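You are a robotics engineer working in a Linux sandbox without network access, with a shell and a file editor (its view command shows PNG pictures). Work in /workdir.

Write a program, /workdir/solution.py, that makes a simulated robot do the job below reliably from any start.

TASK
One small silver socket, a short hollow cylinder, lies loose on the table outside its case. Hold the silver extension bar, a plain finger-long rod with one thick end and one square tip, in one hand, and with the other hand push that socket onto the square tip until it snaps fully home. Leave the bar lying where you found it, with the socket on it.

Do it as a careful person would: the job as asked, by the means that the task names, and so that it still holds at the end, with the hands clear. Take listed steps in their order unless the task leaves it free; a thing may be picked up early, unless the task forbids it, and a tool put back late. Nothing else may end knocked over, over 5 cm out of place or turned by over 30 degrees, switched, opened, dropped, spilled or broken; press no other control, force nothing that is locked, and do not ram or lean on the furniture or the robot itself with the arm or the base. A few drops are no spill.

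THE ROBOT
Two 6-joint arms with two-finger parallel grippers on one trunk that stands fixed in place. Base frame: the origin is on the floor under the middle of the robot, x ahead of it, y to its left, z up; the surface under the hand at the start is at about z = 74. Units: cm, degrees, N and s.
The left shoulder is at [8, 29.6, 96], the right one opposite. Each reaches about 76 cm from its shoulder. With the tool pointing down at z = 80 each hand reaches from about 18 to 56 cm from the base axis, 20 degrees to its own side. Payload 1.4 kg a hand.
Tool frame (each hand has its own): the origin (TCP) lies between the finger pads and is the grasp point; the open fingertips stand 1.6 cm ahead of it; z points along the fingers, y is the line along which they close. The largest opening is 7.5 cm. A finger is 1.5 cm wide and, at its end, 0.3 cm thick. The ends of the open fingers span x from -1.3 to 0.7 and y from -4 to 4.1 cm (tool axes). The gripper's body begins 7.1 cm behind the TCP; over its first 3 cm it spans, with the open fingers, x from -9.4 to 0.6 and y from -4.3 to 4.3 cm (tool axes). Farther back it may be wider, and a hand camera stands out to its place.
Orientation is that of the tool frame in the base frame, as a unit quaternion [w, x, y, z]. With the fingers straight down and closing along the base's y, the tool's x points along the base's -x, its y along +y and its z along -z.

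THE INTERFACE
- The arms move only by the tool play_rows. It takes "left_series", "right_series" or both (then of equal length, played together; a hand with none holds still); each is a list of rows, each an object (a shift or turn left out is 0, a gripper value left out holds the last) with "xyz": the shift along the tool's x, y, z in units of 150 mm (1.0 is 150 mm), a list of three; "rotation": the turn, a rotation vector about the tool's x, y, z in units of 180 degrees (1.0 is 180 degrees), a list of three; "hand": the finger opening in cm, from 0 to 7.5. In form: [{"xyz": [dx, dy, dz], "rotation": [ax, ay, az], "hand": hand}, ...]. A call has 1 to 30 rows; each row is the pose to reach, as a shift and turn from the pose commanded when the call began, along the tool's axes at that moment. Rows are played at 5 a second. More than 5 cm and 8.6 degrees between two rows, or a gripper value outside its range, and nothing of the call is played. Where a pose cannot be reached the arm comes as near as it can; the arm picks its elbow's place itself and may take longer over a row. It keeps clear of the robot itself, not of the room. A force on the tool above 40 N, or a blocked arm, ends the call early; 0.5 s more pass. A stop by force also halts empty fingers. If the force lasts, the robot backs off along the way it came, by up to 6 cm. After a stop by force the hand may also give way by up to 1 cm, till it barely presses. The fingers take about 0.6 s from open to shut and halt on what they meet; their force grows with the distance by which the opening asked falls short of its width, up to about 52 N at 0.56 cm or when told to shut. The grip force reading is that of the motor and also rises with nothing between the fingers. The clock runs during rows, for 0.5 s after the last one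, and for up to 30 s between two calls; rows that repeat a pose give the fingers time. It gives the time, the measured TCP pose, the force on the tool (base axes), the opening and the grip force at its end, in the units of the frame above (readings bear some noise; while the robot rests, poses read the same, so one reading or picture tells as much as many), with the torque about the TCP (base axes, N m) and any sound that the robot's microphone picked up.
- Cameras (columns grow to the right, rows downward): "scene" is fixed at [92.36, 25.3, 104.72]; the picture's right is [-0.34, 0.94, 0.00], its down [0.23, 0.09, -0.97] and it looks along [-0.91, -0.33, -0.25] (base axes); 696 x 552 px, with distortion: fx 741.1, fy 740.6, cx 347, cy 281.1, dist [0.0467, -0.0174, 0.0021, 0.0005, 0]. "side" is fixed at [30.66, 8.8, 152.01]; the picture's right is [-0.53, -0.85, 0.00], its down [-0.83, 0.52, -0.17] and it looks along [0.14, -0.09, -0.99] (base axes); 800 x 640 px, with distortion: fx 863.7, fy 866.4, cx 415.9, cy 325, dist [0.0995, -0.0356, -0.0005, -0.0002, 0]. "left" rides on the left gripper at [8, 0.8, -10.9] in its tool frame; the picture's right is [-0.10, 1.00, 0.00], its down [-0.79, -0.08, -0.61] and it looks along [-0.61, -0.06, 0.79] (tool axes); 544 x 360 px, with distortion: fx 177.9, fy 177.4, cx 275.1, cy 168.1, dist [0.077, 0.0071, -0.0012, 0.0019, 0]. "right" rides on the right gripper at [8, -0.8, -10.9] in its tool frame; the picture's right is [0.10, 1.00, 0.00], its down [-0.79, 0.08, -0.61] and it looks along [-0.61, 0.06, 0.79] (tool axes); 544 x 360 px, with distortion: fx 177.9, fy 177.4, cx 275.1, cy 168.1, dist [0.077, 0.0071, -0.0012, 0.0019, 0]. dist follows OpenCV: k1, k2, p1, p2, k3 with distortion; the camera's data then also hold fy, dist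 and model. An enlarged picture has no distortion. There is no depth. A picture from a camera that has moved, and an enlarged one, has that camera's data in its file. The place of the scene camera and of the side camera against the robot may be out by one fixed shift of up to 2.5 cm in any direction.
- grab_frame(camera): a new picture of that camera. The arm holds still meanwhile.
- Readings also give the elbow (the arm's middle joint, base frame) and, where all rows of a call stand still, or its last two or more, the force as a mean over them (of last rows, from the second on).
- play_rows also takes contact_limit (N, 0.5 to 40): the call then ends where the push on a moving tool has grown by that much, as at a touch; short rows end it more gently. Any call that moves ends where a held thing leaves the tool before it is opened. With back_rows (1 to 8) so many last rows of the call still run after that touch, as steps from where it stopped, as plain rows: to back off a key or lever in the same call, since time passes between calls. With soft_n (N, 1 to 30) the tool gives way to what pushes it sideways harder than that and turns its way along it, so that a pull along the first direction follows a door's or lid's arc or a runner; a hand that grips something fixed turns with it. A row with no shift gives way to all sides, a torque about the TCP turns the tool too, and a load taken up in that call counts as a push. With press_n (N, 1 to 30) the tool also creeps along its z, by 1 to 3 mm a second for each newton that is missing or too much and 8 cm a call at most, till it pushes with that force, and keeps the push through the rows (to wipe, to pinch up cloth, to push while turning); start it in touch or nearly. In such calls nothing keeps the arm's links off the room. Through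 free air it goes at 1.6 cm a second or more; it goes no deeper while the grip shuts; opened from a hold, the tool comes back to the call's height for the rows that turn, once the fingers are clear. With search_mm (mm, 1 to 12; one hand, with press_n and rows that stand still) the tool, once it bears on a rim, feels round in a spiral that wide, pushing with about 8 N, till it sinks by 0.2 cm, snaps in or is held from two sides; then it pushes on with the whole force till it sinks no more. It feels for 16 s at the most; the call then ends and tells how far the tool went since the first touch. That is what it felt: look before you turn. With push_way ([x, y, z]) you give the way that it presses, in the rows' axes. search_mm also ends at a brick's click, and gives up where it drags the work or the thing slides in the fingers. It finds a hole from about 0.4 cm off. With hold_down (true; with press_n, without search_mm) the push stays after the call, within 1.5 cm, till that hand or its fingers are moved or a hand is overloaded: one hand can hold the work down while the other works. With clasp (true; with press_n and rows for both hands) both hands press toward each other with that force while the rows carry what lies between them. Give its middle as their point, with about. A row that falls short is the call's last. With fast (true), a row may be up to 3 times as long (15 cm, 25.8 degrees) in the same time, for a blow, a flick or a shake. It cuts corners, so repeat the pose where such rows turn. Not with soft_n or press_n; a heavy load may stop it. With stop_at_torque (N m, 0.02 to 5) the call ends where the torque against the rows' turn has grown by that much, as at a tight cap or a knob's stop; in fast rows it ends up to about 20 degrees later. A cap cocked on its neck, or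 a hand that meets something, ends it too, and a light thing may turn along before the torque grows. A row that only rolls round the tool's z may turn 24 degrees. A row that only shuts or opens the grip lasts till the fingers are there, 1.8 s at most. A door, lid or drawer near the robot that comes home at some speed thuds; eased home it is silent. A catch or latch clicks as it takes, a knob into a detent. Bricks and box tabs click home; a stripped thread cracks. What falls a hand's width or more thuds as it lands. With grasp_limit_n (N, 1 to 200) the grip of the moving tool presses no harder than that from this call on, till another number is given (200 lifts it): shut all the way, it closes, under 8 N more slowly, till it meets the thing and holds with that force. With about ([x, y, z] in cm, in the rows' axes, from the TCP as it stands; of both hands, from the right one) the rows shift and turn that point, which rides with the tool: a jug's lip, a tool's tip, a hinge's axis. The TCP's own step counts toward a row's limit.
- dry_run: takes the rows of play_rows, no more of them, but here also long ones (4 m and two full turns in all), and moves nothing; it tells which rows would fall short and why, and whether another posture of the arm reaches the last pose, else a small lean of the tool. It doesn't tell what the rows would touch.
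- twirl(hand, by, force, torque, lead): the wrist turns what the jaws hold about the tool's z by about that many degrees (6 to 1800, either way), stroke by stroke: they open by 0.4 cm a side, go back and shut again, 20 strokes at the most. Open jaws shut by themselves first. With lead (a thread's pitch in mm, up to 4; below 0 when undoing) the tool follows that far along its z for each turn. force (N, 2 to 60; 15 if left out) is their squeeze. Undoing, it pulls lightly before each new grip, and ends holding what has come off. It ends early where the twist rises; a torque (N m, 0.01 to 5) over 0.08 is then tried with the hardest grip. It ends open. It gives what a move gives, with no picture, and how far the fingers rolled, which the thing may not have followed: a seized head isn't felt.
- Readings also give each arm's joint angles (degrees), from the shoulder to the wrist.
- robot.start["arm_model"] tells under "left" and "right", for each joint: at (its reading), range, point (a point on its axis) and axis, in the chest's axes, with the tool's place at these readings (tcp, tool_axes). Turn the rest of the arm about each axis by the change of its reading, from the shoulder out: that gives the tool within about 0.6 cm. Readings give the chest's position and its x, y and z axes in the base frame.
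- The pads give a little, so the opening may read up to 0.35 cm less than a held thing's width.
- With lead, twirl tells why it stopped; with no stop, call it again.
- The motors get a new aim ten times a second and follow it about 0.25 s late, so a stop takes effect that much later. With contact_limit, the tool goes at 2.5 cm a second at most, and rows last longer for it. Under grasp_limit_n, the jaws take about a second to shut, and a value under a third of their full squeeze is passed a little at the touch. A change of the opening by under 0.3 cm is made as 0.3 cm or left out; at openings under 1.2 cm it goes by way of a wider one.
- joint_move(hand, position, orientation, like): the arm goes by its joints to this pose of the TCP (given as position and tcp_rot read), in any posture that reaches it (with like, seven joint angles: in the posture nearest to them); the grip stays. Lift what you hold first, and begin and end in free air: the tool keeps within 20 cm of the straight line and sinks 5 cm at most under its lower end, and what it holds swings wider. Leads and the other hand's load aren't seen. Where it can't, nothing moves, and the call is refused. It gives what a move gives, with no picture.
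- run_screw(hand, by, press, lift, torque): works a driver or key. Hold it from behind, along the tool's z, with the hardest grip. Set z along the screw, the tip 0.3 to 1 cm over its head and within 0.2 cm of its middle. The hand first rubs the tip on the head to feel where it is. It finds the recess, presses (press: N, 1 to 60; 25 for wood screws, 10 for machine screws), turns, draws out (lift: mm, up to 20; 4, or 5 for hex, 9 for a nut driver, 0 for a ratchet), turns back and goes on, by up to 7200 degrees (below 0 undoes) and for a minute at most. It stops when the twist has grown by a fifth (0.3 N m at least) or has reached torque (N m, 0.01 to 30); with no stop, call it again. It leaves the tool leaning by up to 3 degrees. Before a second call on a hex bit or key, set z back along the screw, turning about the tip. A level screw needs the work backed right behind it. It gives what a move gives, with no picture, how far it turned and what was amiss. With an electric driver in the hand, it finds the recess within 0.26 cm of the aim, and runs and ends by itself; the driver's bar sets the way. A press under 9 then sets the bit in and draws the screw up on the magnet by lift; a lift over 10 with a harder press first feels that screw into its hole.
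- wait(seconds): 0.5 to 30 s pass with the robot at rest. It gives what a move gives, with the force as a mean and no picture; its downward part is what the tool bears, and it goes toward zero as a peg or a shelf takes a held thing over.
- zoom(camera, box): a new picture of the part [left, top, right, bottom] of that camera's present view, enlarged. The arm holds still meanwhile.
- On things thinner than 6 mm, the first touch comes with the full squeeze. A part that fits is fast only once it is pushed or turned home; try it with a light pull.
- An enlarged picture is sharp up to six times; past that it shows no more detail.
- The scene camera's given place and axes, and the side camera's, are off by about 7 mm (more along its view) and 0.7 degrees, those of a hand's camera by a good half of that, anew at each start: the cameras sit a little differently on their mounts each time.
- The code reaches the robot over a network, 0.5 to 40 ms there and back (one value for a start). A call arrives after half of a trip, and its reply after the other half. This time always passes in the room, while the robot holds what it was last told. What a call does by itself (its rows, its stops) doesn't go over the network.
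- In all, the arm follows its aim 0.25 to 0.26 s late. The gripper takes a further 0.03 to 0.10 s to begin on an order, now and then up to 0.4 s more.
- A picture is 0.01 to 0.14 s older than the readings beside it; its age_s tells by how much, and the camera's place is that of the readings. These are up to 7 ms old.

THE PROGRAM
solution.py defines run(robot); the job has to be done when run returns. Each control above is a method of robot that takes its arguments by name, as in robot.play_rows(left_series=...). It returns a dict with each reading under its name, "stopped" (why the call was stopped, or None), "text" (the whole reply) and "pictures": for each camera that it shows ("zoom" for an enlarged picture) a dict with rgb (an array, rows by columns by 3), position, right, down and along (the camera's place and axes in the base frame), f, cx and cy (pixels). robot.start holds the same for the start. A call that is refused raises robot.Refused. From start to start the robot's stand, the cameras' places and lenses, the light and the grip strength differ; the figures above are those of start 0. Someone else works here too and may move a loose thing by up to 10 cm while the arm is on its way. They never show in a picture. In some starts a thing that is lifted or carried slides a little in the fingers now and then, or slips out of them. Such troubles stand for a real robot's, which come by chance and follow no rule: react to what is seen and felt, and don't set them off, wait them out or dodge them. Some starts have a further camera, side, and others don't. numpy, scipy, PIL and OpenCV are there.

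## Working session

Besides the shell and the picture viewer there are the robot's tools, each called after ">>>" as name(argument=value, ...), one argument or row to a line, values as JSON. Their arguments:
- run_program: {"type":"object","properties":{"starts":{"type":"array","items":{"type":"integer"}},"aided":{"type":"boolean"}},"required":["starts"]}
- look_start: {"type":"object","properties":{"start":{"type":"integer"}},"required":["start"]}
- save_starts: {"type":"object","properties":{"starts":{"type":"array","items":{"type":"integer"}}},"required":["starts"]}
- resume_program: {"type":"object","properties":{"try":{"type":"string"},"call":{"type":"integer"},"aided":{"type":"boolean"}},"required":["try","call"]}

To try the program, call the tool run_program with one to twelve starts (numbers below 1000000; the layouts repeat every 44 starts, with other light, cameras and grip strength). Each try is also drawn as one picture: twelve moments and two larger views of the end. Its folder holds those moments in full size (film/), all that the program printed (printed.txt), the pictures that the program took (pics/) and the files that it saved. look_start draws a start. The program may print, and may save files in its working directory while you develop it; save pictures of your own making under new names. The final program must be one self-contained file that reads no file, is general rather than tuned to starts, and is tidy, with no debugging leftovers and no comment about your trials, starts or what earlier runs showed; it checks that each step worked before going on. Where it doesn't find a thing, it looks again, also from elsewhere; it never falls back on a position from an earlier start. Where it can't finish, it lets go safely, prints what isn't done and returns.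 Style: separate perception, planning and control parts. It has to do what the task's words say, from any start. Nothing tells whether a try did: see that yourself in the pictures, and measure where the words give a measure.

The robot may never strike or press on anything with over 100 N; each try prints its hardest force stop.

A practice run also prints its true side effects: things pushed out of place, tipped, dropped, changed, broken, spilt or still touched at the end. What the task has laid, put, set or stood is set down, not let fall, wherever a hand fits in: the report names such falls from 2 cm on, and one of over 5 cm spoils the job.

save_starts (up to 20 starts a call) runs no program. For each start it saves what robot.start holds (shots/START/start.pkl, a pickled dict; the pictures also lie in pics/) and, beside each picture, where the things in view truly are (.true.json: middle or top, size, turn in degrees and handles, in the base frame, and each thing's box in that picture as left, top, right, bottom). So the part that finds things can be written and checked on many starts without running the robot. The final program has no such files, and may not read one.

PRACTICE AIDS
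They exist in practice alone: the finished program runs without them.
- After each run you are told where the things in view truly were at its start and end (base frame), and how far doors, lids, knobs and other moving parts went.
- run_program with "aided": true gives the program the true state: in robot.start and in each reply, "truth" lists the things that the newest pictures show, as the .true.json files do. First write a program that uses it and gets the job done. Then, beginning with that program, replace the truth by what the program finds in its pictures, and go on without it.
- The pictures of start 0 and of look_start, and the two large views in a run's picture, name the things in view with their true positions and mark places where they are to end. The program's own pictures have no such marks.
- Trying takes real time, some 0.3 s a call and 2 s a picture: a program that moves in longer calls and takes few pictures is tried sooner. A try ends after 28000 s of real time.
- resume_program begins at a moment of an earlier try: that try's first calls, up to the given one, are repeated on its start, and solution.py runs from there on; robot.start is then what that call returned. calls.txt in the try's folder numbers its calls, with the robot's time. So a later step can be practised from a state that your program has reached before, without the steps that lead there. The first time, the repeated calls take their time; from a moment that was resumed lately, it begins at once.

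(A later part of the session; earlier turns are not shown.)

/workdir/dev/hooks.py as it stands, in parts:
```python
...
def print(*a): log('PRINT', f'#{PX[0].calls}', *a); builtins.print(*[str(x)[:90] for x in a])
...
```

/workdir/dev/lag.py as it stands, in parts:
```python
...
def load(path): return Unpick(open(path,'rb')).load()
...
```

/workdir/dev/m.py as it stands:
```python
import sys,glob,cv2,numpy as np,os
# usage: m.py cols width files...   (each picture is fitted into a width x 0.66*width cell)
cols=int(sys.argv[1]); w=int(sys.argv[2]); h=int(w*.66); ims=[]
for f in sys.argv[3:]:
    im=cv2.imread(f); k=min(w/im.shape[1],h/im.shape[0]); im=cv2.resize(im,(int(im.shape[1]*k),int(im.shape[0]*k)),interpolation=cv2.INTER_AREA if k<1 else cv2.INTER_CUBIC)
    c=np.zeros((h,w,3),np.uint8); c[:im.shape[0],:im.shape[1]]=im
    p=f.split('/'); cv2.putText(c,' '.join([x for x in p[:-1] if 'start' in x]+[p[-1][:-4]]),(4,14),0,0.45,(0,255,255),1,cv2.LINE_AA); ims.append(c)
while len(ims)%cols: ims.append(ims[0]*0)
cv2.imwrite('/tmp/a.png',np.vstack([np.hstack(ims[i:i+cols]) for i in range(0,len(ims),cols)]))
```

```bash
cd /workdir && python3 - <<'P'
import pickle, numpy as np
np.set_printoptions(precision=2, suppress=True, linewidth=200)
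T=pickle.load(open('runs/044_start44/trace.pkl','rb'))
for n,r in T:
    if 58<=n<=100 or 560<=n<=584:
        print(n, r['clock'], r['left_position'], r['left_tcp_rot'], r['left_joint angles'], r['left_wrist_force'], r['left_width'])
P
sed -n '1,200p' runs/044_start44/calls.txt | sed -n '58,75p' | cut -c1-250
```

```text
58 94.7 [36.2, 6.16, 83.85] [0.002, 0.921, 0.39, 0.0] [44.8, 30.5, 0.0, 98.7, 50.5, 89.9, -89.3] [-0.2, 1.5, 0.9] 7.46
61 103.6 [34.93, 5.23, 77.58] [0.02, 0.928, 0.371, -0.037] [45.1, 36.4, 0.0, 104.7, 38.5, 85.2, -91.4] [-0.2, -1.0, 1.2] 5.47
63 110.4 [34.62, 5.39, 75.8] [0.036, 0.919, 0.38, -0.094] [42.2, 38.8, 0.0, 104.9, 37.2, 78.5, -93.0] [-2.7, 1.7, 1.0] 3.96
64 111.3 [34.66, 5.37, 75.67] [0.036, 0.919, 0.38, -0.095] [42.1, 39.1, 0.0, 104.7, 37.2, 78.4, -93.0] [-3.0, 1.4, 4.1] 3.98
65 112.3 [34.65, 5.36, 75.7] [0.038, 0.919, 0.381, -0.095] [42.1, 38.9, 0.0, 105.0, 36.9, 78.3, -93.0] [2.0, -2.3, 2.9] 3.98
66 113.3 [34.68, 5.37, 75.66] [0.035, 0.919, 0.381, -0.096] [42.1, 39.3, 0.0, 104.4, 37.4, 78.4, -92.9] [-4.4, 2.6, 6.6] 3.98
67 114.2 [34.65, 5.34, 75.69] [0.036, 0.919, 0.38, -0.095] [42.1, 39.2, 0.0, 104.6, 37.3, 78.3, -93.0] [2.4, -2.0, 4.4] 3.98
68 115.2 [34.68, 5.39, 75.7] [0.039, 0.918, 0.382, -0.097] [41.9, 38.9, 0.0, 105.0, 36.9, 78.0, -93.0] [1.8, -3.1, 4.4] 3.98
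69 116.2 [34.67, 5.34, 75.67] [0.035, 0.919, 0.382, -0.096] [42.1, 39.4, 0.0, 104.3, 37.6, 78.3, -92.9] [-4.9, 3.2, 5.8] 3.98
70 117.1 [34.69, 5.39, 75.69] [0.036, 0.918, 0.382, -0.097] [42.0, 39.2, 0.0, 104.5, 37.4, 78.3, -93.0] [2.1, -2.9, 4.5] 3.98
72 118.7 [34.47, 5.28, 75.65] [0.033, 0.919, 0.381, -0.1] [42.2, 39.4, 0.0, 104.2, 37.9, 78.0, -93.0] [-4.3, 4.2, 8.7] 3.36
73 119.9 [34.43, 5.25, 75.59] [0.032, 0.92, 0.378, -0.102] [42.2, 39.6, 0.0, 104.1, 38.0, 77.8, -93.2] [-3.9, 3.2, 16.1] 3.34
74 120.8 [34.41, 5.24, 75.58] [0.033, 0.919, 0.378, -0.104] [42.1, 39.6, 0.0, 104.1, 38.1, 77.6, -93.4] [-3.7, 3.6, 18.0] 3.34
75 121.8 [34.41, 5.24, 75.58] [0.033, 0.919, 0.378, -0.104] [42.1, 39.6, 0.0, 104.1, 38.1, 77.6, -93.4] [-3.3, 5.0, 18.8] 3.34
76 122.7 [34.41, 5.23, 75.58] [0.032, 0.92, 0.376, -0.104] [42.1, 39.6, 0.0, 104.0, 38.2, 77.6, -93.6] [-4.2, 5.3, 19.0] 3.34
77 123.7 [34.41, 5.23, 75.58] [0.032, 0.92, 0.376, -0.104] [42.1, 39.6, 0.0, 104.0, 38.2, 77.6, -93.6] [-2.2, 4.3, 17.7] 3.34
78 124.7 [34.41, 5.23, 75.58] [0.032, 0.92, 0.376, -0.104] [42.1, 39.6, 0.0, 104.0, 38.2, 77.6, -93.6] [-3.9, 4.9, 18.2] 3.34
79 125.6 [34.4, 5.22, 75.58] [0.032, 0.92, 0.376, -0.104] [42.1, 39.6, 0.0, 104.0, 38.2, 77.6, -93.6] [-3.7, 5.0, 18.3] 3.34
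81 127.6 [34.46, 5.27, 75.66] [0.032, 0.92, 0.377, -0.105] [42.1, 39.7, 0.0, 103.7, 38.6, 77.6, -93.6] [-2.7, 5.3, 9.5] 3.36
82 128.8 [34.41, 5.23, 75.59] [0.032, 0.92, 0.375, -0.105] [42.2, 39.7, 0.0, 103.8, 38.5, 77.6, -93.7] [-0.3, 4.3, 18.5] 3.34
83 129.7 [34.41, 5.23, 75.59] [0.032, 0.92, 0.375, -0.105] [42.2, 39.7, 0.0, 103.8, 38.5, 77.6, -93.7] [-1.6, 5.0, 18.2] 3.34
84 130.7 [34.41, 5.23, 75.59] [0.032, 0.921, 0.375, -0.105] [42.2, 39.7, 0.0, 103.8, 38.5, 77.6, -93.7] [0.5, 4.9, 18.6] 3.34
85 131.6 [34.41, 5.23, 75.59] [0.032, 0.921, 0.375, -0.105] [42.2, 39.7, 0.0, 103.8, 38.5, 77.6, -93.7] [-0.6, 4.0, 18.4] 3.34
86 132.6 [34.41, 5.23, 75.59] [0.032, 0.921, 0.375, -0.105] [42.2, 39.7, 0.0, 103.8, 38.5, 77.6, -93.7] [-0.2, 4.3, 17.9] 3.34
87 133.6 [34.41, 5.23, 75.59] [0.032, 0.921, 0.375, -0.105] [42.2, 39.7, 0.0, 103.8, 38.5, 77.6, -93.7] [-0.7, 4.6, 18.5] 3.34
88 134.5 [34.41, 5.23, 75.59] [0.032, 0.921, 0.375, -0.105] [42.2, 39.7, 0.0, 103.8, 38.5, 77.6, -93.7] [-0.4, 4.6, 18.1] 3.34
90 136.5 [34.48, 5.26, 75.65] [0.032, 0.92, 0.376, -0.106] [42.0, 39.7, 0.0, 103.7, 38.6, 77.5, -93.7] [-5.3, 5.3, 8.6] 3.36
91 137.7 [34.41, 5.23, 75.59] [0.032, 0.921, 0.374, -0.106] [42.1, 39.8, 0.0, 103.7, 38.6, 77.4, -94.0] [-1.1, 4.3, 19.2] 3.34
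92 138.6 [34.41, 5.23, 75.6] [0.031, 0.921, 0.374, -0.107] [42.1, 39.8, 0.0, 103.7, 38.6, 77.4, -94.0] [-0.4, 5.3, 19.1] 3.34
93 139.6 [34.41, 5.23, 75.6] [0.032, 0.921, 0.374, -0.106] [42.1, 39.8, 0.0, 103.7, 38.6, 77.4, -94.0] [-1.7, 6.2, 19.4] 3.34
94 140.6 [34.41, 5.23, 75.6] [0.032, 0.921, 0.374, -0.106] [42.1, 39.8, 0.0, 103.7, 38.6, 77.4, -94.0] [-1.0, 4.4, 18.6] 3.34
95 141.5 [34.41, 5.23, 75.6] [0.032, 0.921, 0.374, -0.106] [42.1, 39.8, 0.0, 103.7, 38.6, 77.4, -94.0] [-2.2, 5.5, 18.8] 3.34
96 142.5 [34.41, 5.23, 75.6] [0.032, 0.921, 0.374, -0.106] [42.1, 39.8, 0.0, 103.7, 38.6, 77.4, -94.0] [-1.7, 5.4, 19.0] 3.34
97 143.5 [34.41, 5.23, 75.6] [0.032, 0.921, 0.374, -0.106] [42.1, 39.8, 0.0, 103.7, 38.6, 77.4, -94.0] [-1.5, 4.3, 18.5] 3.34
99 145.4 [34.47, 5.26, 75.65] [0.033, 0.919, 0.377, -0.108] [41.9, 39.7, 0.0, 103.7, 38.7, 77.2, -93.8] [-4.2, 5.1, 9.1] 3.36
100 146.6 [34.42, 5.25, 75.58] [0.033, 0.92, 0.375, -0.108] [42.0, 39.7, 0.0, 103.8, 38.5, 77.2, -93.9] [0.7, 2.8, 18.8] 3.34
560 711.7 [35.47, 5.43, 75.63] [0.048, 0.916, 0.383, -0.108] [40.4, 39.8, 0.0, 103.5, 37.5, 76.5, -94.4] [-2.0, 0.4, 14.1] 3.0
561 712.6 [35.45, 5.41, 75.64] [0.048, 0.916, 0.383, -0.108] [40.4, 39.8, 0.0, 103.5, 37.5, 76.5, -94.4] [-0.2, 1.2, 14.4] 3.0
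562 713.6 [35.45, 5.41, 75.64] [0.048, 0.916, 0.383, -0.108] [40.4, 39.8, 0.0, 103.5, 37.5, 76.5, -94.4] [-0.5, 1.7, 14.0] 3.0
564 716.1 [35.53, 5.45, 75.68] [0.048, 0.915, 0.385, -0.107] [40.3, 39.7, 0.0, 103.4, 37.4, 76.5, -94.1] [-1.2, 1.1, 6.4] 3.0
565 717.2 [35.46, 5.39, 75.62] [0.048, 0.916, 0.384, -0.108] [40.5, 39.8, 0.0, 103.5, 37.4, 76.5, -94.1] [2.3, 1.2, 14.1] 3.0
566 718.2 [35.45, 5.39, 75.62] [0.048, 0.916, 0.384, -0.108] [40.5, 39.8, 0.0, 103.5, 37.4, 76.5, -94.1] [1.5, 1.4, 13.9] 3.0
567 719.1 [35.45, 5.39, 75.62] [0.048, 0.916, 0.384, -0.108] [40.5, 39.8, 0.0, 103.5, 37.4, 76.5, -94.1] [1.7, 1.4, 13.9] 3.0
568 720.1 [35.45, 5.39, 75.62] [0.048, 0.916, 0.384, -0.108] [40.5, 39.8, 0.0, 103.5, 37.4, 76.5, -94.1] [2.7, 0.9, 14.5] 3.0
569 721.1 [35.45, 5.39, 75.62] [0.048, 0.916, 0.384, -0.108] [40.5, 39.8, 0.0, 103.5, 37.4, 76.5, -94.1] [1.7, 1.1, 14.2] 3.0
570 722.0 [35.45, 5.39, 75.62] [0.048, 0.916, 0.384, -0.108] [40.5, 39.8, 0.0, 103.5, 37.4, 76.5, -94.1] [2.0, 1.1, 14.9] 3.0
571 723.0 [35.45, 5.39, 75.62] [0.048, 0.916, 0.383, -0.108] [40.5, 39.8, 0.0, 103.5, 37.4, 76.5, -94.1] [1.2, 0.6, 14.8] 3.0
573 725.5 [35.45, 5.37, 75.71] [0.044, 0.918, 0.383, -0.097] [41.0, 39.6, 0.0, 103.8, 37.0, 77.8, -93.7] [-1.2, 3.3, 5.7] 3.0
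574 726.6 [35.39, 5.32, 75.61] [0.043, 0.918, 0.382, -0.097] [41.2, 39.8, 0.0, 103.7, 37.1, 77.9, -93.7] [-2.4, 5.6, 14.4] 3.0
575 727.6 [35.4, 5.33, 75.61] [0.042, 0.918, 0.382, -0.097] [41.2, 39.8, 0.0, 103.6, 37.2, 77.9, -93.7] [-2.4, 4.8, 14.2] 3.0
576 728.5 [35.4, 5.33, 75.61] [0.042, 0.918, 0.382, -0.097] [41.2, 39.8, 0.0, 103.6, 37.2, 77.9, -93.7] [-1.5, 4.1, 14.7] 3.0
577 729.5 [35.4, 5.33, 75.61] [0.042, 0.918, 0.382, -0.097] [41.2, 39.8, 0.0, 103.6, 37.2, 77.9, -93.7] [-2.2, 4.1, 14.7] 3.0
578 730.5 [35.4, 5.33, 75.61] [0.042, 0.918, 0.382, -0.097] [41.2, 39.8, 0.0, 103.5, 37.2, 78.0, -93.7] [-1.4, 3.5, 13.2] 3.0
579 731.4 [35.4, 5.33, 75.61] [0.042, 0.918, 0.382, -0.097] [41.2, 39.8, 0.0, 103.5, 37.2, 78.0, -93.7] [-1.8, 4.2, 14.2] 3.0
580 732.4 [35.4, 5.33, 75.61] [0.042, 0.918, 0.382, -0.096] [41.2, 39.8, 0.0, 103.5, 37.2, 78.0, -93.7] [-1.6, 3.0, 13.8] 3.0
582 734.6 [35.03, 5.61, 75.59] [0.033, 0.918, 0.383, -0.097] [41.4, 39.8, 0.0, 103.8, 37.9, 78.4, -93.3] [0.0, 3.0, 15.5] 1.54
583 736.8 [34.72, 6.03, 77.85] [0.026, 0.917, 0.385, -0.1] [41.3, 36.5, 0.0, 103.2, 42.6, 78.4, -93.5] [1.1, -0.4, -2.6] 1.54
58 94.7 s play_rows
59 94.8 s zoom
60 94.9 s zoom
61 103.6 s play_rows
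62 103.6 s zoom
63 110.4 s play_rows
64 111.3 s play_rows
65 112.3 s play_rows
66 113.3 s play_rows
67 114.2 s play_rows
68 115.2 s play_rows
69 116.2 s play_rows
70 117.1 s play_rows
71 117.2 s zoom
72 118.7 s play_rows
73 119.9 s play_rows
74 120.8 s play_rows
75 121.8 s play_rows
```

```bash
cd /workdir && python3 dev/m.py 3 520 runs/044_start44/o060.jpg runs/044_start44/o062.jpg runs/044_start44/o071.jpg runs/044_start44/o080.jpg runs/044_start44/o116.jpg runs/044_start44/o161.jpg
```

```text
(no output)
```

View /tmp/a.png

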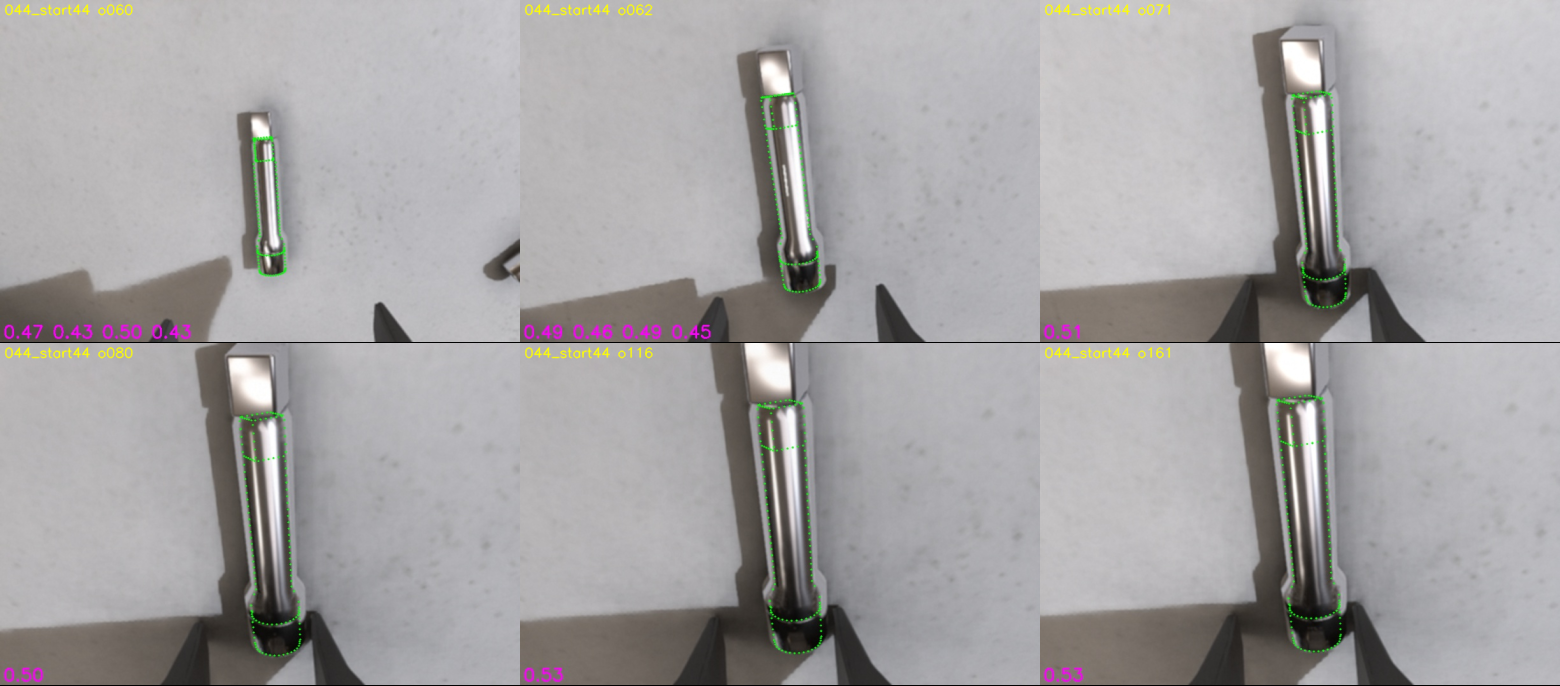

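```bash
cd /workdir && cat src/a_geometry.py src/b_shapes.py
```

```text
"""Push a loose socket onto the square tip of an extension bar, with two arms.

One hand takes the bar by its thick end, the other the socket by its hex end, so that each hand
camera looks along its own part at the other one.  The cameras line the parts up just above the
table, the arms press them together, and the bar is laid back where it was found.

Units are cm, radians and N.  Poses are 4x4 matrices.  A part's frame has its origin in the
part's rear face and its z along the axis, toward the end that mates.
"""
from collections import namedtuple

import cv2
import numpy as np
from scipy.linalg import block_diag
from scipy.spatial.transform import Rotation

HANDS = ("left", "right")
OTHER = {"left": "right", "right": "left"}
SIDE = {"left": 1.0, "right": -1.0}
TABLE_Z = 74.0
DEGREE = np.pi / 180
RANDOM = np.random.default_rng(0)


class Setback(Exception):
    """A step did not work; the job goes on from whatever state things are in."""


# ======================================================================================
# Geometry
# ======================================================================================

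def unit(vector):
    vector = np.asarray(vector, float)
    return vector / np.linalg.norm(vector, axis=-1, keepdims=True)


def least_squares(matrix, wanted):
    return np.linalg.lstsq(matrix, wanted, rcond=None)[0]


def rotation(vector):
    return Rotation.from_rotvec(vector).as_matrix()


def nearest_rotation(axes):
    """The rotation whose columns are nearest to these three axes."""
    left, _, right = np.linalg.svd(np.transpose(axes))
    return left @ right


def turn_between(start, end):
    """Rotation vector, in the outer frame, that takes one orientation to another."""
    return Rotation.from_matrix(end[..., :3, :3] @ np.swapaxes(start[..., :3, :3], -1, -2)).as_rotvec()


def frame(axes=np.eye(3), origin=(0.0, 0.0, 0.0)):
    pose = np.zeros(np.broadcast_shapes(np.shape(axes)[:-2], np.shape(origin)[:-1]) + (4, 4))
    pose[..., :3, :3], pose[..., :3, 3], pose[..., 3, 3] = axes, origin, 1.0
    return pose


def inverse(pose):
    return frame(pose[:3, :3].T, -pose[:3, :3].T @ pose[:3, 3])


def transform(pose, points):
    return np.asarray(points, float) @ pose[:3, :3].T + pose[:3, 3]


def shifted(pose, shift):
    return frame(pose[..., :3, :3], pose[..., :3, 3] + shift)


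def raised(pose, height):
    return shifted(pose, [0.0, 0.0, height])


def screw(angle=0.0, distance=0.0):
    """A turn about z and a shift along it."""
    return frame(rotation(np.multiply.outer(angle, [0.0, 0.0, 1.0])), [0.0, 0.0, distance])


def on_axis(pose, distance):
    return pose[..., :3, 3] + distance * pose[..., :3, 2]


def heading_of(pose):
    return np.arctan2(pose[1, 2], pose[0, 2])


def level_frame(origin, heading):
    """A frame with its z level along the heading and its x straight down."""
    return frame(screw(heading)[..., :3, :3] @ [[0, 0, 1], [0, 1, 0], [-1, 0, 0]], origin)


def nudged(pose, pivot, steps):
    """Poses shifted and turned by steps (n x 6) about the point `pivot` of their own z axis."""
    axes = rotation(steps[..., 3:]) @ pose[..., :3, :3]
    return frame(axes, on_axis(pose, pivot) + steps[..., :3] - pivot * axes[..., 2])


def steps_from(reference, pivot, poses):
    """The reverse of nudged."""
    return np.concatenate([on_axis(poses, pivot) - on_axis(reference, pivot), turn_between(reference, poses)], -1)


def apart(pose, other, lever):
    """How far two poses differ, with a turn counted by what it does at a lever."""
    return np.linalg.norm(pose[:3, 3] - other[:3, 3]) + lever * np.linalg.norm(turn_between(pose, other))


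def spread(pose, across, along, tilt, roll, depth=0.0):
    """Covariance of a part's pose (tilt and roll in degrees; depth along the line from the origin)."""
    axial, ray = np.outer(pose[:3, 2], pose[:3, 2]), unit(pose[:3, 3])
    radial = np.eye(3) - axial
    return block_diag(across ** 2 * radial + along ** 2 * axial + depth ** 2 * np.outer(ray, ray),
                      (tilt ** 2 * radial + roll ** 2 * axial) * DEGREE ** 2)


FACING = frame(np.diag([1.0, -1.0, -1.0]))


# ======================================================================================
# Perception: the shapes that are looked for
# ======================================================================================

Edges = namedtuple("Edges", "points tangents weights")


def circle_edge(radius, z, weight, count=32):
    angle = np.arange(count) * 2 * np.pi / count
    cos, sin = np.cos(angle), np.sin(angle)
    return Edges(np.c_[radius * cos, radius * sin, np.full(count, z)], np.c_[-sin, cos, 0 * cos],
                 np.full(count, weight))


def line_edge(start, end, weight, count):
    start, end = np.array(start, float), np.array(end, float)
    share = (np.arange(count)[:, None] + 0.5) / count
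    return Edges(start + share * (end - start), np.tile(unit(end - start), (count, 1)), np.full(count, weight))


def corners(half_width, z, sides):
    angle = (np.arange(sides) + 0.5) * 2 * np.pi / sides
    radius = np.broadcast_to(half_width, 2) / np.cos(np.pi / sides)
    return np.c_[radius[0] * np.cos(angle), radius[1] * np.sin(angle), np.full(sides, z)]


def polygon_edges(half_width, z, sides, weight):
    points = corners(half_width, z, sides)
    return [line_edge(points[i - 1], points[i], weight, 24 // sides) for i in range(sides)]


def joined(edges):
    return Edges(*(np.concatenate(column) for column in zip(*edges)))


class Part:
    """A turned part: its profile (z, radius), its sharp edges and perhaps a square tip."""

    RAY_STEPS = np.r_[0.06, 0.1, np.arange(0.2, 3, 0.12), np.arange(3, 20, 0.3)][:, None]

    def __init__(self, name, profile, edges, period, tip=None):
        self.name, self.profile, self.tip = name, np.array(profile, float), tip
        self.period = period  # roll within which either end shows all its looks
        self.radius = self.profile[0, 1]
        self.length = tip[2] if tip else self.profile[-1, 0]
        if tip:
            half, start, end = tip
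            edges = edges + polygon_edges(half, end, 4, 1.3) + polygon_edges(half, start, 4, 0.6)
            edges += [line_edge(a, b, 1.0, 5) for a, b in zip(corners(half, start, 4), corners(half, end, 4))]
        self.sharp = joined(edges)

    def rolls(self):
        """Rolls to try where the roll is not known."""
        return np.arange(0, self.period - 1e-6, 15 * DEGREE)

    def contains(self, points, margin=-0.025):
        z, radius = points[..., 2], np.hypot(points[..., 0], points[..., 1])
        inside = (z > -margin) & (z < self.profile[-1, 0] + margin) & (radius < np.interp(z, *self.profile.T) + margin)
        if self.tip:
            half, start, end = self.tip
            inside |= (z > start) & (z < end + margin) & (np.abs(points[..., :2]).max(-1) < half + margin)
        return inside

    def side_lines(self, eye, up):
        """The outline of the round side and, if it is known which way is up, the horizon mirrored in it."""
        bearing, distance = np.arctan2(eye[1], eye[0]), np.hypot(eye[0], eye[1])
        for (z0, r0), (z1, r1) in zip(self.profile[:-1], self.profile[1:]):
            grazing = (r0 + (r1 - r0) / (z1 - z0) * (eye[2] - z0)) / distance
            if abs(grazing) < 1 and z1 - z0 > 0.12:
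                lines = [(side * np.arccos(grazing), 0.6) for side in (1, -1)]
                if up is not None and z1 - z0 > 1.0:
                    zenith = np.angle(complex(*up[:2]) / complex(*eye[:2]))
                    lines += [(zenith / 2 + side * np.pi / 4, 0.4) for side in (1, -1)]
                for angle, weight in lines:
                    cos, sin = np.cos(bearing + angle), np.sin(bearing + angle)
                    yield line_edge([r0 * cos, r0 * sin, z0], [r1 * cos, r1 * sin, z1], weight,
                                    max(1, int((z1 - z0) / 0.2)))

    def edges(self, eye, hides=None, up=None):
        """The edges that show from the eye; `hides` tells which points lie inside other things."""
        points, tangents, weights = joined([self.sharp, *self.side_lines(eye, up)])
        rays = unit(eye - points)
        way = points[:, None] + rays[:, None] * self.RAY_STEPS
        free = ~(self.contains(way) | (hides(way) if hides else False)).any(1)
        points, tangents, weights, rays = points[free], tangents[free], weights[free], rays[free]
        apart = np.linalg.norm(rays[:, None] - rays, axis=2) * np.linalg.norm(eye)
        runs = unit(np.cross(tangents, rays) + 1e-9)
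        crowding = (np.exp(-(apart / 0.11) ** 2) * (runs @ runs.T) ** 8).sum(1)
        return Edges(points, tangents, 1.3 * weights / np.maximum(crowding, 1.0))

    def streaks(self, eye):
        """Lines along the side that faces the eye: reflections on polished metal run that way."""
        z, angle = np.meshgrid(np.linspace(0.3, self.profile[-1, 0] - 0.3, 8), np.linspace(-0.6, 0.6, 5))
        z, angle = z.ravel(), angle.ravel() + np.arctan2(eye[1], eye[0])
        radius = np.interp(z, *self.profile.T)
        return Edges(np.c_[radius * np.cos(angle), radius * np.sin(angle), z], np.tile([0, 0, 1.0], (40, 1)), np.ones(40))


class Fingers:
    """The two fingers in the tool frame."""

    def __init__(self, opening):
        self.half = opening / 2

    def contains(self, points, margin=0.04):
        x, y, back = points[..., 0], np.abs(points[..., 1]) - self.half, 1.6 - points[..., 2]
        thickness = 0.3 + 0.195 * back + 0.25 * np.maximum(back - 2.8, 0)
        return ((back > -margin) & (x < 0.57 + margin) & (x > -0.52 - 0.91 * back - margin)
                & (y > -margin) & (y < thickness + margin))

    def edges(self, *_):
        lines = [([0.57, 0.36, 1.3], [0.57, 0.83, -1.1], 14), ([-0.7, 0, 1.4], [-2.25, 0, -0.3], 12),
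                 ([0.3, 0, 1.6], [-0.45, 0, 1.6], 4), ([0.52, 0.08, 1.55], [0.52, 0.22, 1.55], 3)]
        outward = np.array([0, self.half, 0])
        return joined([line_edge((start + outward) * [1, side, 1], (end + outward) * [1, side, 1], 1.0, count)
                       for start, end, count in lines for side in (1, -1)])


BAR_PROFILE = [(0, 0.83), (1.77, 0.83), (2.15, 0.605), (6.38, 0.605), (6.47, 0.485)]
BAR_EDGES = [circle_edge(0.81, 0, 1.0), circle_edge(0.83, 1.29, 0.7), *polygon_edges((0.475, 0.52), 0, 4, 1.3)]
BAR = Part("bar", BAR_PROFILE, BAR_EDGES, np.pi, tip=(0.47, 6.47, 7.5))
SOCKET = Part("socket", [(0, 0.805), (1.33, 0.805), (1.43, 0.815), (2.5, 0.815)],
              [circle_edge(0.775, 0, 1.0), circle_edge(0.76, 1.38, 0.7), circle_edge(0.79, 2.5, 1.0),
               *polygon_edges(0.54, 0, 6, 1.3), *polygon_edges((0.468, 0.515), 2.5, 4, 1.3)], np.pi / 2)
HEX_ROLLS = np.arange(3) * np.pi / 3  # the hex end leaves these open for the square end
SEATED_GAP = -1.0  # from the end of the tip to the socket's face, when the socket is home
FITTED_BAR = Part("bar with its socket", BAR_PROFILE + [(6.5, 0.815), (9.0, 0.805)],
                  BAR_EDGES + [circle_edge(0.79, 6.5, 1.0), circle_edge(0.8, 7.62, 0.7), circle_edge(0.775, 9.0, 1.0)],
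                  np.pi)
```

```bash
cd /workdir && cat src/c_fit.py src/d_camera.py src/e_search.py
```

```text
# ======================================================================================
# Perception: fitting a shape to the edges in a picture
# ======================================================================================

Fit = namedtuple("Fit", "pose score information")
NO_FIT = Fit(np.eye(4), 0.0, np.zeros((6, 6)))


class Picture:
    """An undistorted picture, as a field of edge directions that does not depend on the light."""

    def __init__(self, data):
        self.rgb, self.focal, self.centre = data["rgb"], data["f"], np.array([data["cx"], data["cy"]])
        self.up = np.array([data[axis][2] for axis in ("right", "down", "along")])
        image = 16 * np.sqrt(cv2.GaussianBlur(self.rgb.astype(np.float32), (0, 0), 1.0) + 10)
        dx, dy = cv2.Sobel(image, -1, 1, 0, scale=1 / 8), cv2.Sobel(image, -1, 0, 1, scale=1 / 8)
        cos, sin = (dx * dx - dy * dy).mean(2), (2 * dx * dy).mean(2)
        energy = np.hypot(cos, sin) + 1e-9
        cos, sin, slope = cos / energy, sin / energy, np.sqrt(energy)
        noise = max(0.8, 3 * np.percentile(slope, 30))
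        weight = slope / (noise + 0.6 * slope + 0.9 * cv2.GaussianBlur(slope, (0, 0), 3))
        field = weight[..., None] * np.dstack([cos, sin, cos * cos - sin * sin, 2 * cos * sin])
        self.fields = {0: field.astype(np.float32)}

    def field(self, blur):
        if blur not in self.fields:
            self.fields[blur] = cv2.GaussianBlur(self.fields[0], (0, 0), blur) * np.float32(np.hypot(1, blur / 2))
        return self.fields[blur]

    def pixels(self, points):
        return points[..., :2] / points[..., 2:] * self.focal + self.centre

    def project(self, edges, poses):
        """Edge points in the camera frame, their pixels and their normals in the picture."""
        axes = np.swapaxes(poses[:, :3, :3], 1, 2)
        points, tangents = edges.points @ axes + poses[:, None, :3, 3], edges.tangents @ axes
        run = unit(tangents[..., :2] - points[..., :2] / points[..., 2:] * tangents[..., 2:] + 1e-12)
        return points, self.pixels(points), run[..., ::-1] * [-1, 1]

    def strength(self, pixels, normals, blur):
        """How clearly an edge with this normal runs through each pixel."""
        cos, sin = normals[..., 0] ** 2 - normals[..., 1] ** 2, 2 * normals[..., 0] * normals[..., 1]
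        places = pixels.reshape(-1, *pixels.shape[-2:]).astype(np.float32)
        found = cv2.remap(self.field(blur), places, None, cv2.INTER_LINEAR).reshape(pixels.shape[:-1] + (4,))
        return (0.6 * (found[..., 0] * cos + found[..., 1] * sin)
                + 0.4 * (found[..., 2] * (cos * cos - sin * sin) + found[..., 3] * 2 * cos * sin))

    def scores(self, edges, poses, blur=0):
        if len(edges.points) == 0:
            return np.zeros(len(poses))
        _, pixels, normals = self.project(edges, poses)
        return self.strength(pixels, normals, blur) @ edges.weights / max(edges.weights.sum(), 25.0)


class Search:
    """Finds a shape near an expected pose (camera frame), within a covariance about the pivot."""

    CHAINS = 24

    def __init__(self, picture, shape, expected, covariance, pivot, hides, horizon):
        self.picture, self.shape, self.expected, self.pivot = picture, shape, expected, pivot
        self.covariance, self.prior = covariance, np.linalg.inv(covariance + 1e-10 * np.eye(6))
        self.hides = hides  # for points in the camera frame
        self.horizon = horizon  # whether the shape is free to mirror the table's horizon

    def edges(self, pose):
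        hides = self.hides and (lambda points: self.hides(transform(pose, points), pose))
        return self.shape.edges(inverse(pose)[:3, 3], hides, self.picture.up @ pose[:3, :3] if self.horizon else None)

    def merit(self, edges, poses, blur):
        steps = steps_from(self.expected, self.pivot, poses)
        return self.picture.scores(edges, poses, blur) - 0.004 * ((steps @ self.prior) * steps).sum(1)

    def best(self, edges, poses, blur, count):
        return poses[np.argsort(-self.merit(edges, poses, blur))[:count]]

    def climb(self, edges, poses, widths):
        """Gauss-Newton steps that pull each edge point onto the picture's edge within a width."""
        offsets = np.linspace(-2, 2, 9)[:, None]
        for width in widths:
            points, pixels, normals = self.picture.project(edges, poses)
            across = pixels[:, None] + width * offsets[..., None] * normals[:, None]
            pull = self.picture.strength(across, normals[:, None], 0 if width < 2.5 else 1.5 if width < 5 else 4)
            pull = np.maximum(pull, 0) ** 3 * np.exp(-offsets ** 2 / 2)
            total = pull.sum(1) + 1e-9
            miss = width * (pull * offsets).sum(1) / total
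            depth = points[..., 2:]
            slope = np.concatenate([normals, -(normals * points[..., :2]).sum(-1, keepdims=True) / depth], -1)
            slope *= self.picture.focal / depth
            jacobian = np.concatenate([slope, np.cross(points - on_axis(poses, self.pivot)[:, None], slope)], -1)
            trust = edges.weights * total / (total + 0.15) / (2 * width) ** 2
            weighted = np.swapaxes(jacobian * trust[..., None], 1, 2)
            information = weighted @ jacobian
            away = steps_from(self.expected, self.pivot, poses)
            steps = np.linalg.solve(information + self.prior, 1.5 * weighted @ miss[..., None] - self.prior @ away[..., None])
            poses = nudged(poses, self.pivot, steps[..., 0])
        return poses, information

    def scan(self):
        """Rough poses: a grid across the line of sight, then random depths and tilts."""
        edges, place = self.edges(self.expected), on_axis(self.expected, self.pivot)
        if len(edges.points) < 8 or place[2] < 3.0:
            return []
        ray = unit(place)
        sideways = unit(np.cross([0, 1, 0], ray))
        plane = np.array([sideways, np.cross(ray, sideways)])
        pitch = 4 * place[2] / self.picture.focal
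        reach = 2.5 * np.sqrt(np.diag(plane @ self.covariance[:3, :3] @ plane.T))
        nx, ny = np.minimum(reach / pitch, 40).astype(int) + 1
        grid = np.mgrid[-nx:nx + 1, -ny:ny + 1].reshape(2, -1).T * pitch @ plane
        poses = self.best(edges, shifted(self.expected, grid), 4, 12)
        steps = RANDOM.multivariate_normal(np.zeros(6), self.covariance, 600)
        jitter = RANDOM.normal(0, min(pitch / 2, reach.min() / 2.5), (600, 2)) @ plane
        steps[:, :3] = np.outer(steps[:, :3] @ ray, ray) + jitter
        steps[:12] = 0
        poses = self.best(edges, nudged(poses[np.arange(600) % len(poses)], self.pivot, steps), 4, self.CHAINS)
        return self.best(edges, self.climb(edges, poses, (6, 6, 4, 4, 3, 3, 2, 2))[0], 1.5, 2)

    def polish(self, pose):
        edges = self.edges(pose)
        if len(edges.points) < 8:
            return NO_FIT._replace(pose=pose)
        scatter = np.linalg.inv(self.climb(edges, pose[None], (2,))[1][0] / 40 + self.prior)
        steps = RANDOM.multivariate_normal(np.zeros(6), (scatter + scatter.T) / 2, self.CHAINS)
        steps[0] = 0
        poses, information = self.climb(edges, nudged(pose, self.pivot, steps), (2.4, 2.4, 2, 2, 1.5, 1.5, 1.2, 1.2, 1.2))
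        merits = self.merit(edges, poses, 0)
        best = merits.argmax()
        return Fit(poses[best], float(merits[best]), information[best])


def fit_shape(picture, shape, expected, covariance, pivot=0.0, hides=None, rolls=(0.0,), horizon=False):
    """The best fit over the given rolls, and the roll that it started from."""
    rough = []
    for roll in rolls:
        search = Search(picture, shape, expected @ screw(roll), covariance, pivot, hides, horizon)
        rough += [(search.merit(search.edges(pose), pose[None], 1.5)[0], roll, search, pose) for pose in search.scan()]
    fits = [(search.polish(pose), roll) for _, roll, search, pose in sorted(rough, key=lambda r: -r[0])[:4]]
    return max(fits, key=lambda f: f[0].score, default=(NO_FIT._replace(pose=expected), 0.0))


def streakiness(picture, part, poses):
    """A bonus for each of some nearby poses, as far as the picture's streaks run along the part."""
    return 0.4 * picture.scores(part.streaks(inverse(poses[len(poses) // 2])[:3, 3]), poses)
# ======================================================================================
# Perception: the hand cameras
# ======================================================================================

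SEEN, CLEARLY_SEEN = 0.33, 0.45  # scores from which a fit counts as the thing itself


class Camera:
    """A hand's camera.  Poses that go in and out are in that hand's tool frame."""

    SHARPEST = 6.0

    def __init__(self, robot, hand, tool):
        data = robot.start["pictures"][hand]
        self.robot, self.hand, self.calibration_score = robot, hand, SEEN
        axes = nearest_rotation([data["right"], data["down"], data["along"]])
        self.mount = self.given_mount = inverse(tool) @ frame(axes, data["position"])
        self.size = np.array(data["rgb"].shape[1::-1], float)
        self.matrix = np.array([[data["f"], 0, data["cx"]], [0, data.get("fy", data["f"]), data["cy"]], [0, 0, 1]])
        self.distortion = np.array(data.get("dist", np.zeros(5)), float)

    def framing(self, points, margin):
        """The middle and the magnification of a picture that shows these points."""
        points = transform(inverse(self.mount), points)
        pixels = cv2.projectPoints(points, np.zeros(3), np.zeros(3), self.matrix, self.distortion)[0][:, 0]
        border = margin * self.matrix[0, 0] / np.maximum(points[:, 2:], 1.0)
        low, high = (pixels - border).min(0), (pixels + border).max(0)
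        return (low + high) / 2, np.clip((self.size / (high - low)).min(), 1.0, self.SHARPEST)

    def zoom(self, middle, magnification):
        half = self.size / 2 / magnification
        middle = np.clip(middle, half, self.size - half)
        reply = self.robot.zoom(camera=self.hand, box=np.r_[middle - half, middle + half].tolist())
        return Picture(reply["pictures"]["zoom"])

    def look_at(self, part, pose, margin):
        return self.zoom(*self.framing(transform(pose, [[0, 0, 0], [0, 0, part.length]]), margin))

    def calibrate(self, opening):
        """Corrects the camera's place on the hand from where it sees the open fingers; the clearest view counts."""
        picture = self.zoom(*self.framing([[0, opening / 2, 1.6], [0, -opening / 2, 1.6], [0, 0, -1.5]], 2.2))
        expected = inverse(self.given_mount)
        fit, _ = fit_shape(picture, Fingers(opening), expected, spread(expected, 0.5, 0.5, 0.1, 0.1))
        if fit.score > self.calibration_score:
            self.mount, self.calibration_score = inverse(fit.pose), fit.score

    def locate(self, picture, part, poses, opening, doubt, rolls=(0.0,)):
        """The best fit of a part near one of some poses; doubt gives the arguments of spread."""
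        def hides(points, _):
            return Fingers(opening).contains(transform(self.mount, points))

        fits = [fit_shape(picture, part, expected, spread(expected, *doubt), part.length / 2, hides, rolls, True)[0]
                for expected in inverse(self.mount) @ poses]
        fit = max(fits, key=lambda fit: fit.score + streakiness(picture, part, fit.pose[None])[0])
        return fit._replace(pose=self.mount @ fit.pose)
# ======================================================================================
# Perception: a part somewhere on the table
# ======================================================================================

def lying_at(part, middle, heading):
    """The pose of a part that lies on the table with its middle over this point."""
    return level_frame([middle[0], middle[1], TABLE_Z + part.radius], heading) @ screw(0.0, -part.length / 2)


def reversed_pose(part, pose):
    """The pose of the part in the same place, end for end."""
    return pose @ screw(0.0, part.length) @ FACING


def levelled(part, pose):
    """The pose turned about the part's middle till the part lies level."""
    return level_frame(on_axis(pose, part.length / 2), heading_of(pose)) @ screw(0.0, -part.length / 2)


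def glinting_spots(picture, eye, part, count=3):
    """Points of the table with a patch of sharp contrasts of the part's size, and plain table around it."""
    image = np.log(cv2.GaussianBlur(picture.rgb.astype(np.float32).mean(2), (0, 0), 1.0) + 15)
    slope = np.hypot(cv2.Sobel(image, -1, 1, 0), cv2.Sobel(image, -1, 0, 1)) / 8
    busy = cv2.GaussianBlur(np.clip((slope - 4 * np.median(slope)) / 0.03, 0, 1), (0, 0), 1.5)
    x, y = np.mgrid[18:74:0.25, -45:45:0.25]
    table = np.dstack([x, y, np.full_like(x, TABLE_Z + part.radius)])
    points = transform(inverse(eye), table)
    points[..., 2] = np.maximum(points[..., 2], 0.1)
    busy = cv2.remap(busy, picture.pixels(points).astype(np.float32), None, cv2.INTER_LINEAR, borderValue=0.2)
    u, v = np.mgrid[-7:7.1:0.25, -7:7.1:0.25]
    scores = np.zeros_like(busy)
    for heading in np.arange(0, np.pi, np.pi / 16):
        along, across = u * np.cos(heading) + v * np.sin(heading), v * np.cos(heading) - u * np.sin(heading)
        distance = np.hypot(np.maximum(np.abs(along) - part.length / 2 + 0.7, 0), across)
        inside, ring = distance < 0.7, np.abs(distance - 2.3) < 0.5
        scores = np.maximum(scores, cv2.filter2D(busy, -1, inside / inside.sum() - 1.3 * ring / ring.sum()))
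    spots = []
    while len(spots) < count and scores.max() > 0.35:
        spots.append(table[np.unravel_index(scores.argmax(), scores.shape)])
        scores[np.linalg.norm(table - spots[-1], axis=2) < part.length / 2 + 1.5] = 0
    return spots


def rough_poses(picture, eye, part, middle, count=4):
    """The likeliest poses of a part that lies near a point of the table, over all headings."""
    shifts = np.c_[np.mgrid[-1.35:1.4:0.15, -1.35:1.4:0.15].reshape(2, -1).T, np.zeros(19 * 19)]
    trials = []
    for heading in np.arange(0, 2 * np.pi, min(0.2, 0.7 / part.length)):
        pose = lying_at(part, middle, heading)
        edges, poses = part.edges(transform(inverse(pose), eye[:3, 3])), inverse(eye) @ shifted(pose, shifts)
        scores = picture.scores(edges, poses, 4) + streakiness(picture, part, poses)
        trials.append((scores.max(), eye @ poses[scores.argmax()]))
    best = []
    for _, pose in sorted(trials, key=lambda trial: -trial[0]):
        if all(pose[:3, 2] @ other[:3, 2] < np.cos(20 * DEGREE) for other in best):
            best.append(pose)
    return best[:count]
```

```bash
cd /workdir && cat src/f_pair.py; cat dev/replay.py | head -60; cat dev/rimlog.py
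```

```text
# ======================================================================================
# Perception: the two held parts against each other
# ======================================================================================

class Thing:
    """What is known of the bar or the socket."""

    def __init__(self, part, hand):
        self.part, self.hand = part, hand
        self.held = None  # its pose in the tool frame, while it is in the hand
        self.hold = None  # which of the planned holds that is, unless it has slid far from it
        self.place = None  # where it was last known to be


class Pair:
    """Kalman filter over each part's pose in its hand and the skew between the two arms' readings."""

    SKEW = slice(12, 18)

    def __init__(self, rig, cameras, bar, socket):
        self.rig, self.cameras, self.things = rig, cameras, (bar, socket)
        self.skew = np.eye(4)
        self.covariance = block_diag(*[spread(thing.held, 0.15, 0.25, 2.0, 6.0) for thing in self.things],
                                     np.zeros((6, 6)))
        self.loosen_skew(2.2, 5.0)

    def readings(self):
        return [self.rig.tool(thing.hand) for thing in self.things]

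    def changed(self, readings, change):
        held = [nudged(thing.held, 0.0, change[6 * i:6 * i + 6]) for i, thing in enumerate(self.things)]
        face = frame(origin=on_axis(self.skew @ readings[1] @ self.things[1].held, SOCKET.length))
        return held, nudged(face, 0.0, change[self.SKEW]) @ inverse(face) @ self.skew

    def poses(self, readings, change=np.zeros(18)):
        """Both tools and both parts, in the frame that the bar's arm reads."""
        held, skew = self.changed(readings, change)
        tools = [readings[0], skew @ readings[1]]
        return tools, [tool @ pose for tool, pose in zip(tools, held)]

    def face(self):
        """The socket's face as seen from the end of the tip, and the quarter turn nearest to its roll."""
        _, (bar, socket) = self.poses(self.readings())
        face = inverse(bar @ screw(0.0, BAR.length)) @ socket @ screw(0.0, SOCKET.length) @ FACING
        return face, np.round(np.arctan2(face[1, 0], face[0, 0]) / (np.pi / 2)) * np.pi / 2

    def misfit(self):
        """Shift (two sideways, then the gap) and turn of the socket against the tip, in the bar's axes."""
        face, quarter = self.face()
        return steps_from(screw(quarter), 0.0, face)

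    def socket_tool(self, gap):
        """The pose to be read from the socket's arm when the socket is in line, at this gap."""
        bar, socket = self.things
        face = self.rig.tool(bar.hand) @ bar.held @ screw(self.face()[1], BAR.length + gap)
        return inverse(self.skew) @ face @ FACING @ screw(0.0, -SOCKET.length) @ inverse(socket.held)

    def sliding(self, index):
        """The covariance of a part's sliding between the flat pads."""
        block, covariance = slice(6 * index, 6 * index + 6), np.zeros((18, 18))
        covariance[block, block] = np.diag(np.square([0.4, 0.0, 0.4, 0.0, 6 * DEGREE, 0.0]))
        covariance[block, block] += spread(self.things[index].held, 0.03, 0.03, 0.5, 8.0)
        return covariance

    def loosen_skew(self, shift, turn):
        self.covariance[self.SKEW, self.SKEW] += np.diag([shift ** 2] * 3 + [(turn * DEGREE) ** 2] * 3)

    def doubt(self):
        """How far the other hand's part may lie from where it is expected."""
        return np.sqrt(self.covariance[self.SKEW, self.SKEW].diagonal()[:3].max())

    def pictures(self, readings):
        """For each camera, a picture of each part: a single one where that is sharp enough."""
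        tools, parts = self.poses(readings)
        pictures = {}
        for viewer, thing in enumerate(self.things):
            camera, far = self.cameras[thing.hand], self.things[1 - viewer].part.length
            own = transform(inverse(tools[viewer]) @ parts[viewer], [[0, 0, 0], [0, 0, thing.part.length]])
            other = transform(inverse(tools[viewer]) @ parts[1 - viewer], [[0, 0, far], [0, 0, max(0.0, far - 4)]])
            margin = 1.15 + 2 * self.doubt()
            middle, magnification = camera.framing(np.vstack([own, other]), 1.15)
            if magnification > 3.5 and margin < 2.0:
                pictures[viewer, 0] = pictures[viewer, 1] = camera.zoom(middle, magnification)
            else:
                pictures[viewer, viewer] = camera.zoom(*camera.framing(own, 1.3))
                pictures[viewer, 1 - viewer] = camera.zoom(*camera.framing(other, margin))
        return pictures

    def blockers(self, readings, viewer, index):
        """Tells which points of a camera's frame lie in the fingers or in the other part."""
        tools, parts = self.poses(readings)
        eye = tools[viewer] @ self.cameras[self.things[viewer].hand].mount
        fingers = [Fingers(self.rig.opening(thing.hand)) for thing in self.things]

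        def hides(points, pose):
            moved = parts[index] @ inverse(pose)
            frames = [eye, eye] if viewer == index else [moved if i == index else eye for i in (0, 1)]
            hidden = self.things[1 - index].part.contains(transform(inverse(parts[1 - index]) @ eye, points))
            for i in (0, 1):
                margin = 0.15 if i == viewer != index else 0.04  # or their outline would pass for the far part's
                hidden |= fingers[i].contains(transform(inverse(tools[i]) @ frames[i], points), margin)
            return hidden
        return hides

    def sight(self, picture, readings, viewer, index, rolls=(0.0,)):
        """Fits one part in one camera's picture, takes the result into the filter and gives its score."""
        thing, mount = self.things[index], self.cameras[self.things[viewer].hand].mount
        pivot, hides = (0.0 if viewer == index else thing.part.length), self.blockers(readings, viewer, index)

        def predicted(change):
            tools, parts = self.poses(readings, change)
            return inverse(tools[viewer] @ mount) @ parts[index]

        expected = predicted(np.zeros(18))
        jacobian = steps_from(expected, pivot, np.array([predicted(step) for step in 1e-4 * np.eye(18)])).T / 1e-4
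        rough = 0.0 if viewer == index else self.doubt()  # a fit after a wide search is a rough one
        noise = spread(expected, 0.01, 0.01, 0.2 + rough, 0.5 + rough, 0.05 + 0.2 * rough)
        prior = jacobian @ self.covariance @ jacobian.T + noise
        fit, roll = fit_shape(picture, thing.part, expected, prior, pivot, hides, rolls)
        if viewer == index:
            loose = prior + jacobian @ self.sliding(index) @ jacobian.T
            slid, _ = fit_shape(picture, thing.part, expected, loose, pivot, hides)
            if slid.score > fit.score + 0.1:
                self.covariance = self.covariance + self.sliding(index)
                fit, prior = slid, loose
        if fit.score > SEEN:
            thing.held = thing.held @ screw(roll)
            certainty = np.linalg.inv(prior)
            error = np.linalg.inv(fit.information + 1e-6 * certainty) + noise
            gain = self.covariance @ jacobian.T @ certainty
            held, self.skew = self.changed(readings, gain @ steps_from(expected @ screw(roll), pivot, fit.pose))
            self.things[0].held, self.things[1].held = held
            covariance = self.covariance - gain @ (prior - np.linalg.inv(np.linalg.inv(error) + certainty)) @ gain.T
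            self.covariance = (covariance + covariance.T) / 2
        return fit.score

    def state(self):
        return self.things[0].held, self.things[1].held, self.skew, self.covariance.copy()

    def restore(self, state):
        self.things[0].held, self.things[1].held, self.skew, covariance = state
        self.covariance = covariance.copy()

    def look(self, square_rolls=(0.0,)):
        """Updates all from both cameras; either one is tried as the first to find the other hand's part."""
        rolls = (square_rolls, (0.0,))
        for _ in range(3):
            readings = self.readings()
            self.covariance += (self.sliding(0) + self.sliding(1)) / 300
            pictures = self.pictures(readings)
            own = [self.sight(pictures[i, i], readings, i, i) for i in (0, 1)]
            before, trials = self.state(), []
            for viewers in ((0, 1), (1, 0)):
                across = {i: self.sight(pictures[i, 1 - i], readings, i, 1 - i, rolls[i]) for i in viewers}
                if min(own) > SEEN and across[0] > (SEEN if across[1] > SEEN else CLEARLY_SEEN):
                    trials.append((across[0] + across[1], self.state()))
                self.restore(before)
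            if trials:
                self.restore(max(trials, key=lambda trial: trial[0])[1])
                return
            self.loosen_skew(0.5, 1.5)
        raise Setback("the two parts are not seen together")
"""usage: replay.py RUN [extra.py]: runs the present src on the recorded replies of a run (perception test)"""
import sys, pickle, glob, json, re, os, cv2, numpy as np
run_dir = '/workdir/runs/' + sys.argv[1]; start = re.search(r'start(\d+)', run_dir).group(1)
def picture(f):
    j = json.load(open(f[:-4] + '.json')); j['rgb'] = cv2.imread(f)[..., ::-1].copy(); return j
class Replay:
    Refused = RuntimeError
    def __init__(s):
        s.start = pickle.load(open(f'/workdir/shots/{start}/start.pkl', 'rb'))
        tr = dict(pickle.load(open(run_dir + '/trace.pkl', 'rb'))); zs = iter(sorted(glob.glob(run_dir + '/pics/*zoom.png')))
        n = len(open(run_dir + '/calls.txt').read().strip().split('\n'))
        s.rec = [tr.get(i) or next(zs, None) for i in range(1, n + 1)]; s.i = 0; s.last = s.start
    def play_rows(s, **k):
        s.skip(); return {**s.last, 'text': '', 'stopped': None}
    def skip(s):
        while s.i < len(s.rec) and isinstance(s.rec[s.i], dict): s.last = s.rec[s.i]; s.i += 1
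    def zoom(s, **k):
        s.skip()
        if s.i >= len(s.rec) or s.rec[s.i] is None: raise SystemExit
        s.i += 1; return {**s.last, 'text': '', 'pictures': {'zoom': picture(s.rec[s.i - 1])}}

os.makedirs('/tmp/rp/' + sys.argv[1], exist_ok=True); os.chdir('/tmp/rp/' + sys.argv[1])
for f in glob.glob('*'): os.remove(f)
exec(open('/workdir/dev/full.py').read() + open('/workdir/dev/hooks.py').read())
Rig.settle = lambda *a, **k: None
def _stop(*a, **k): raise SystemExit
Joiner.engage = _stop
for f in sys.argv[2:]: exec(open(f).read())
run(Replay())

_land0 = Joiner.land
def _land(self):
    r = _land0(self); log('RIM', round(r, 2)); return r
Joiner.land = _land
```

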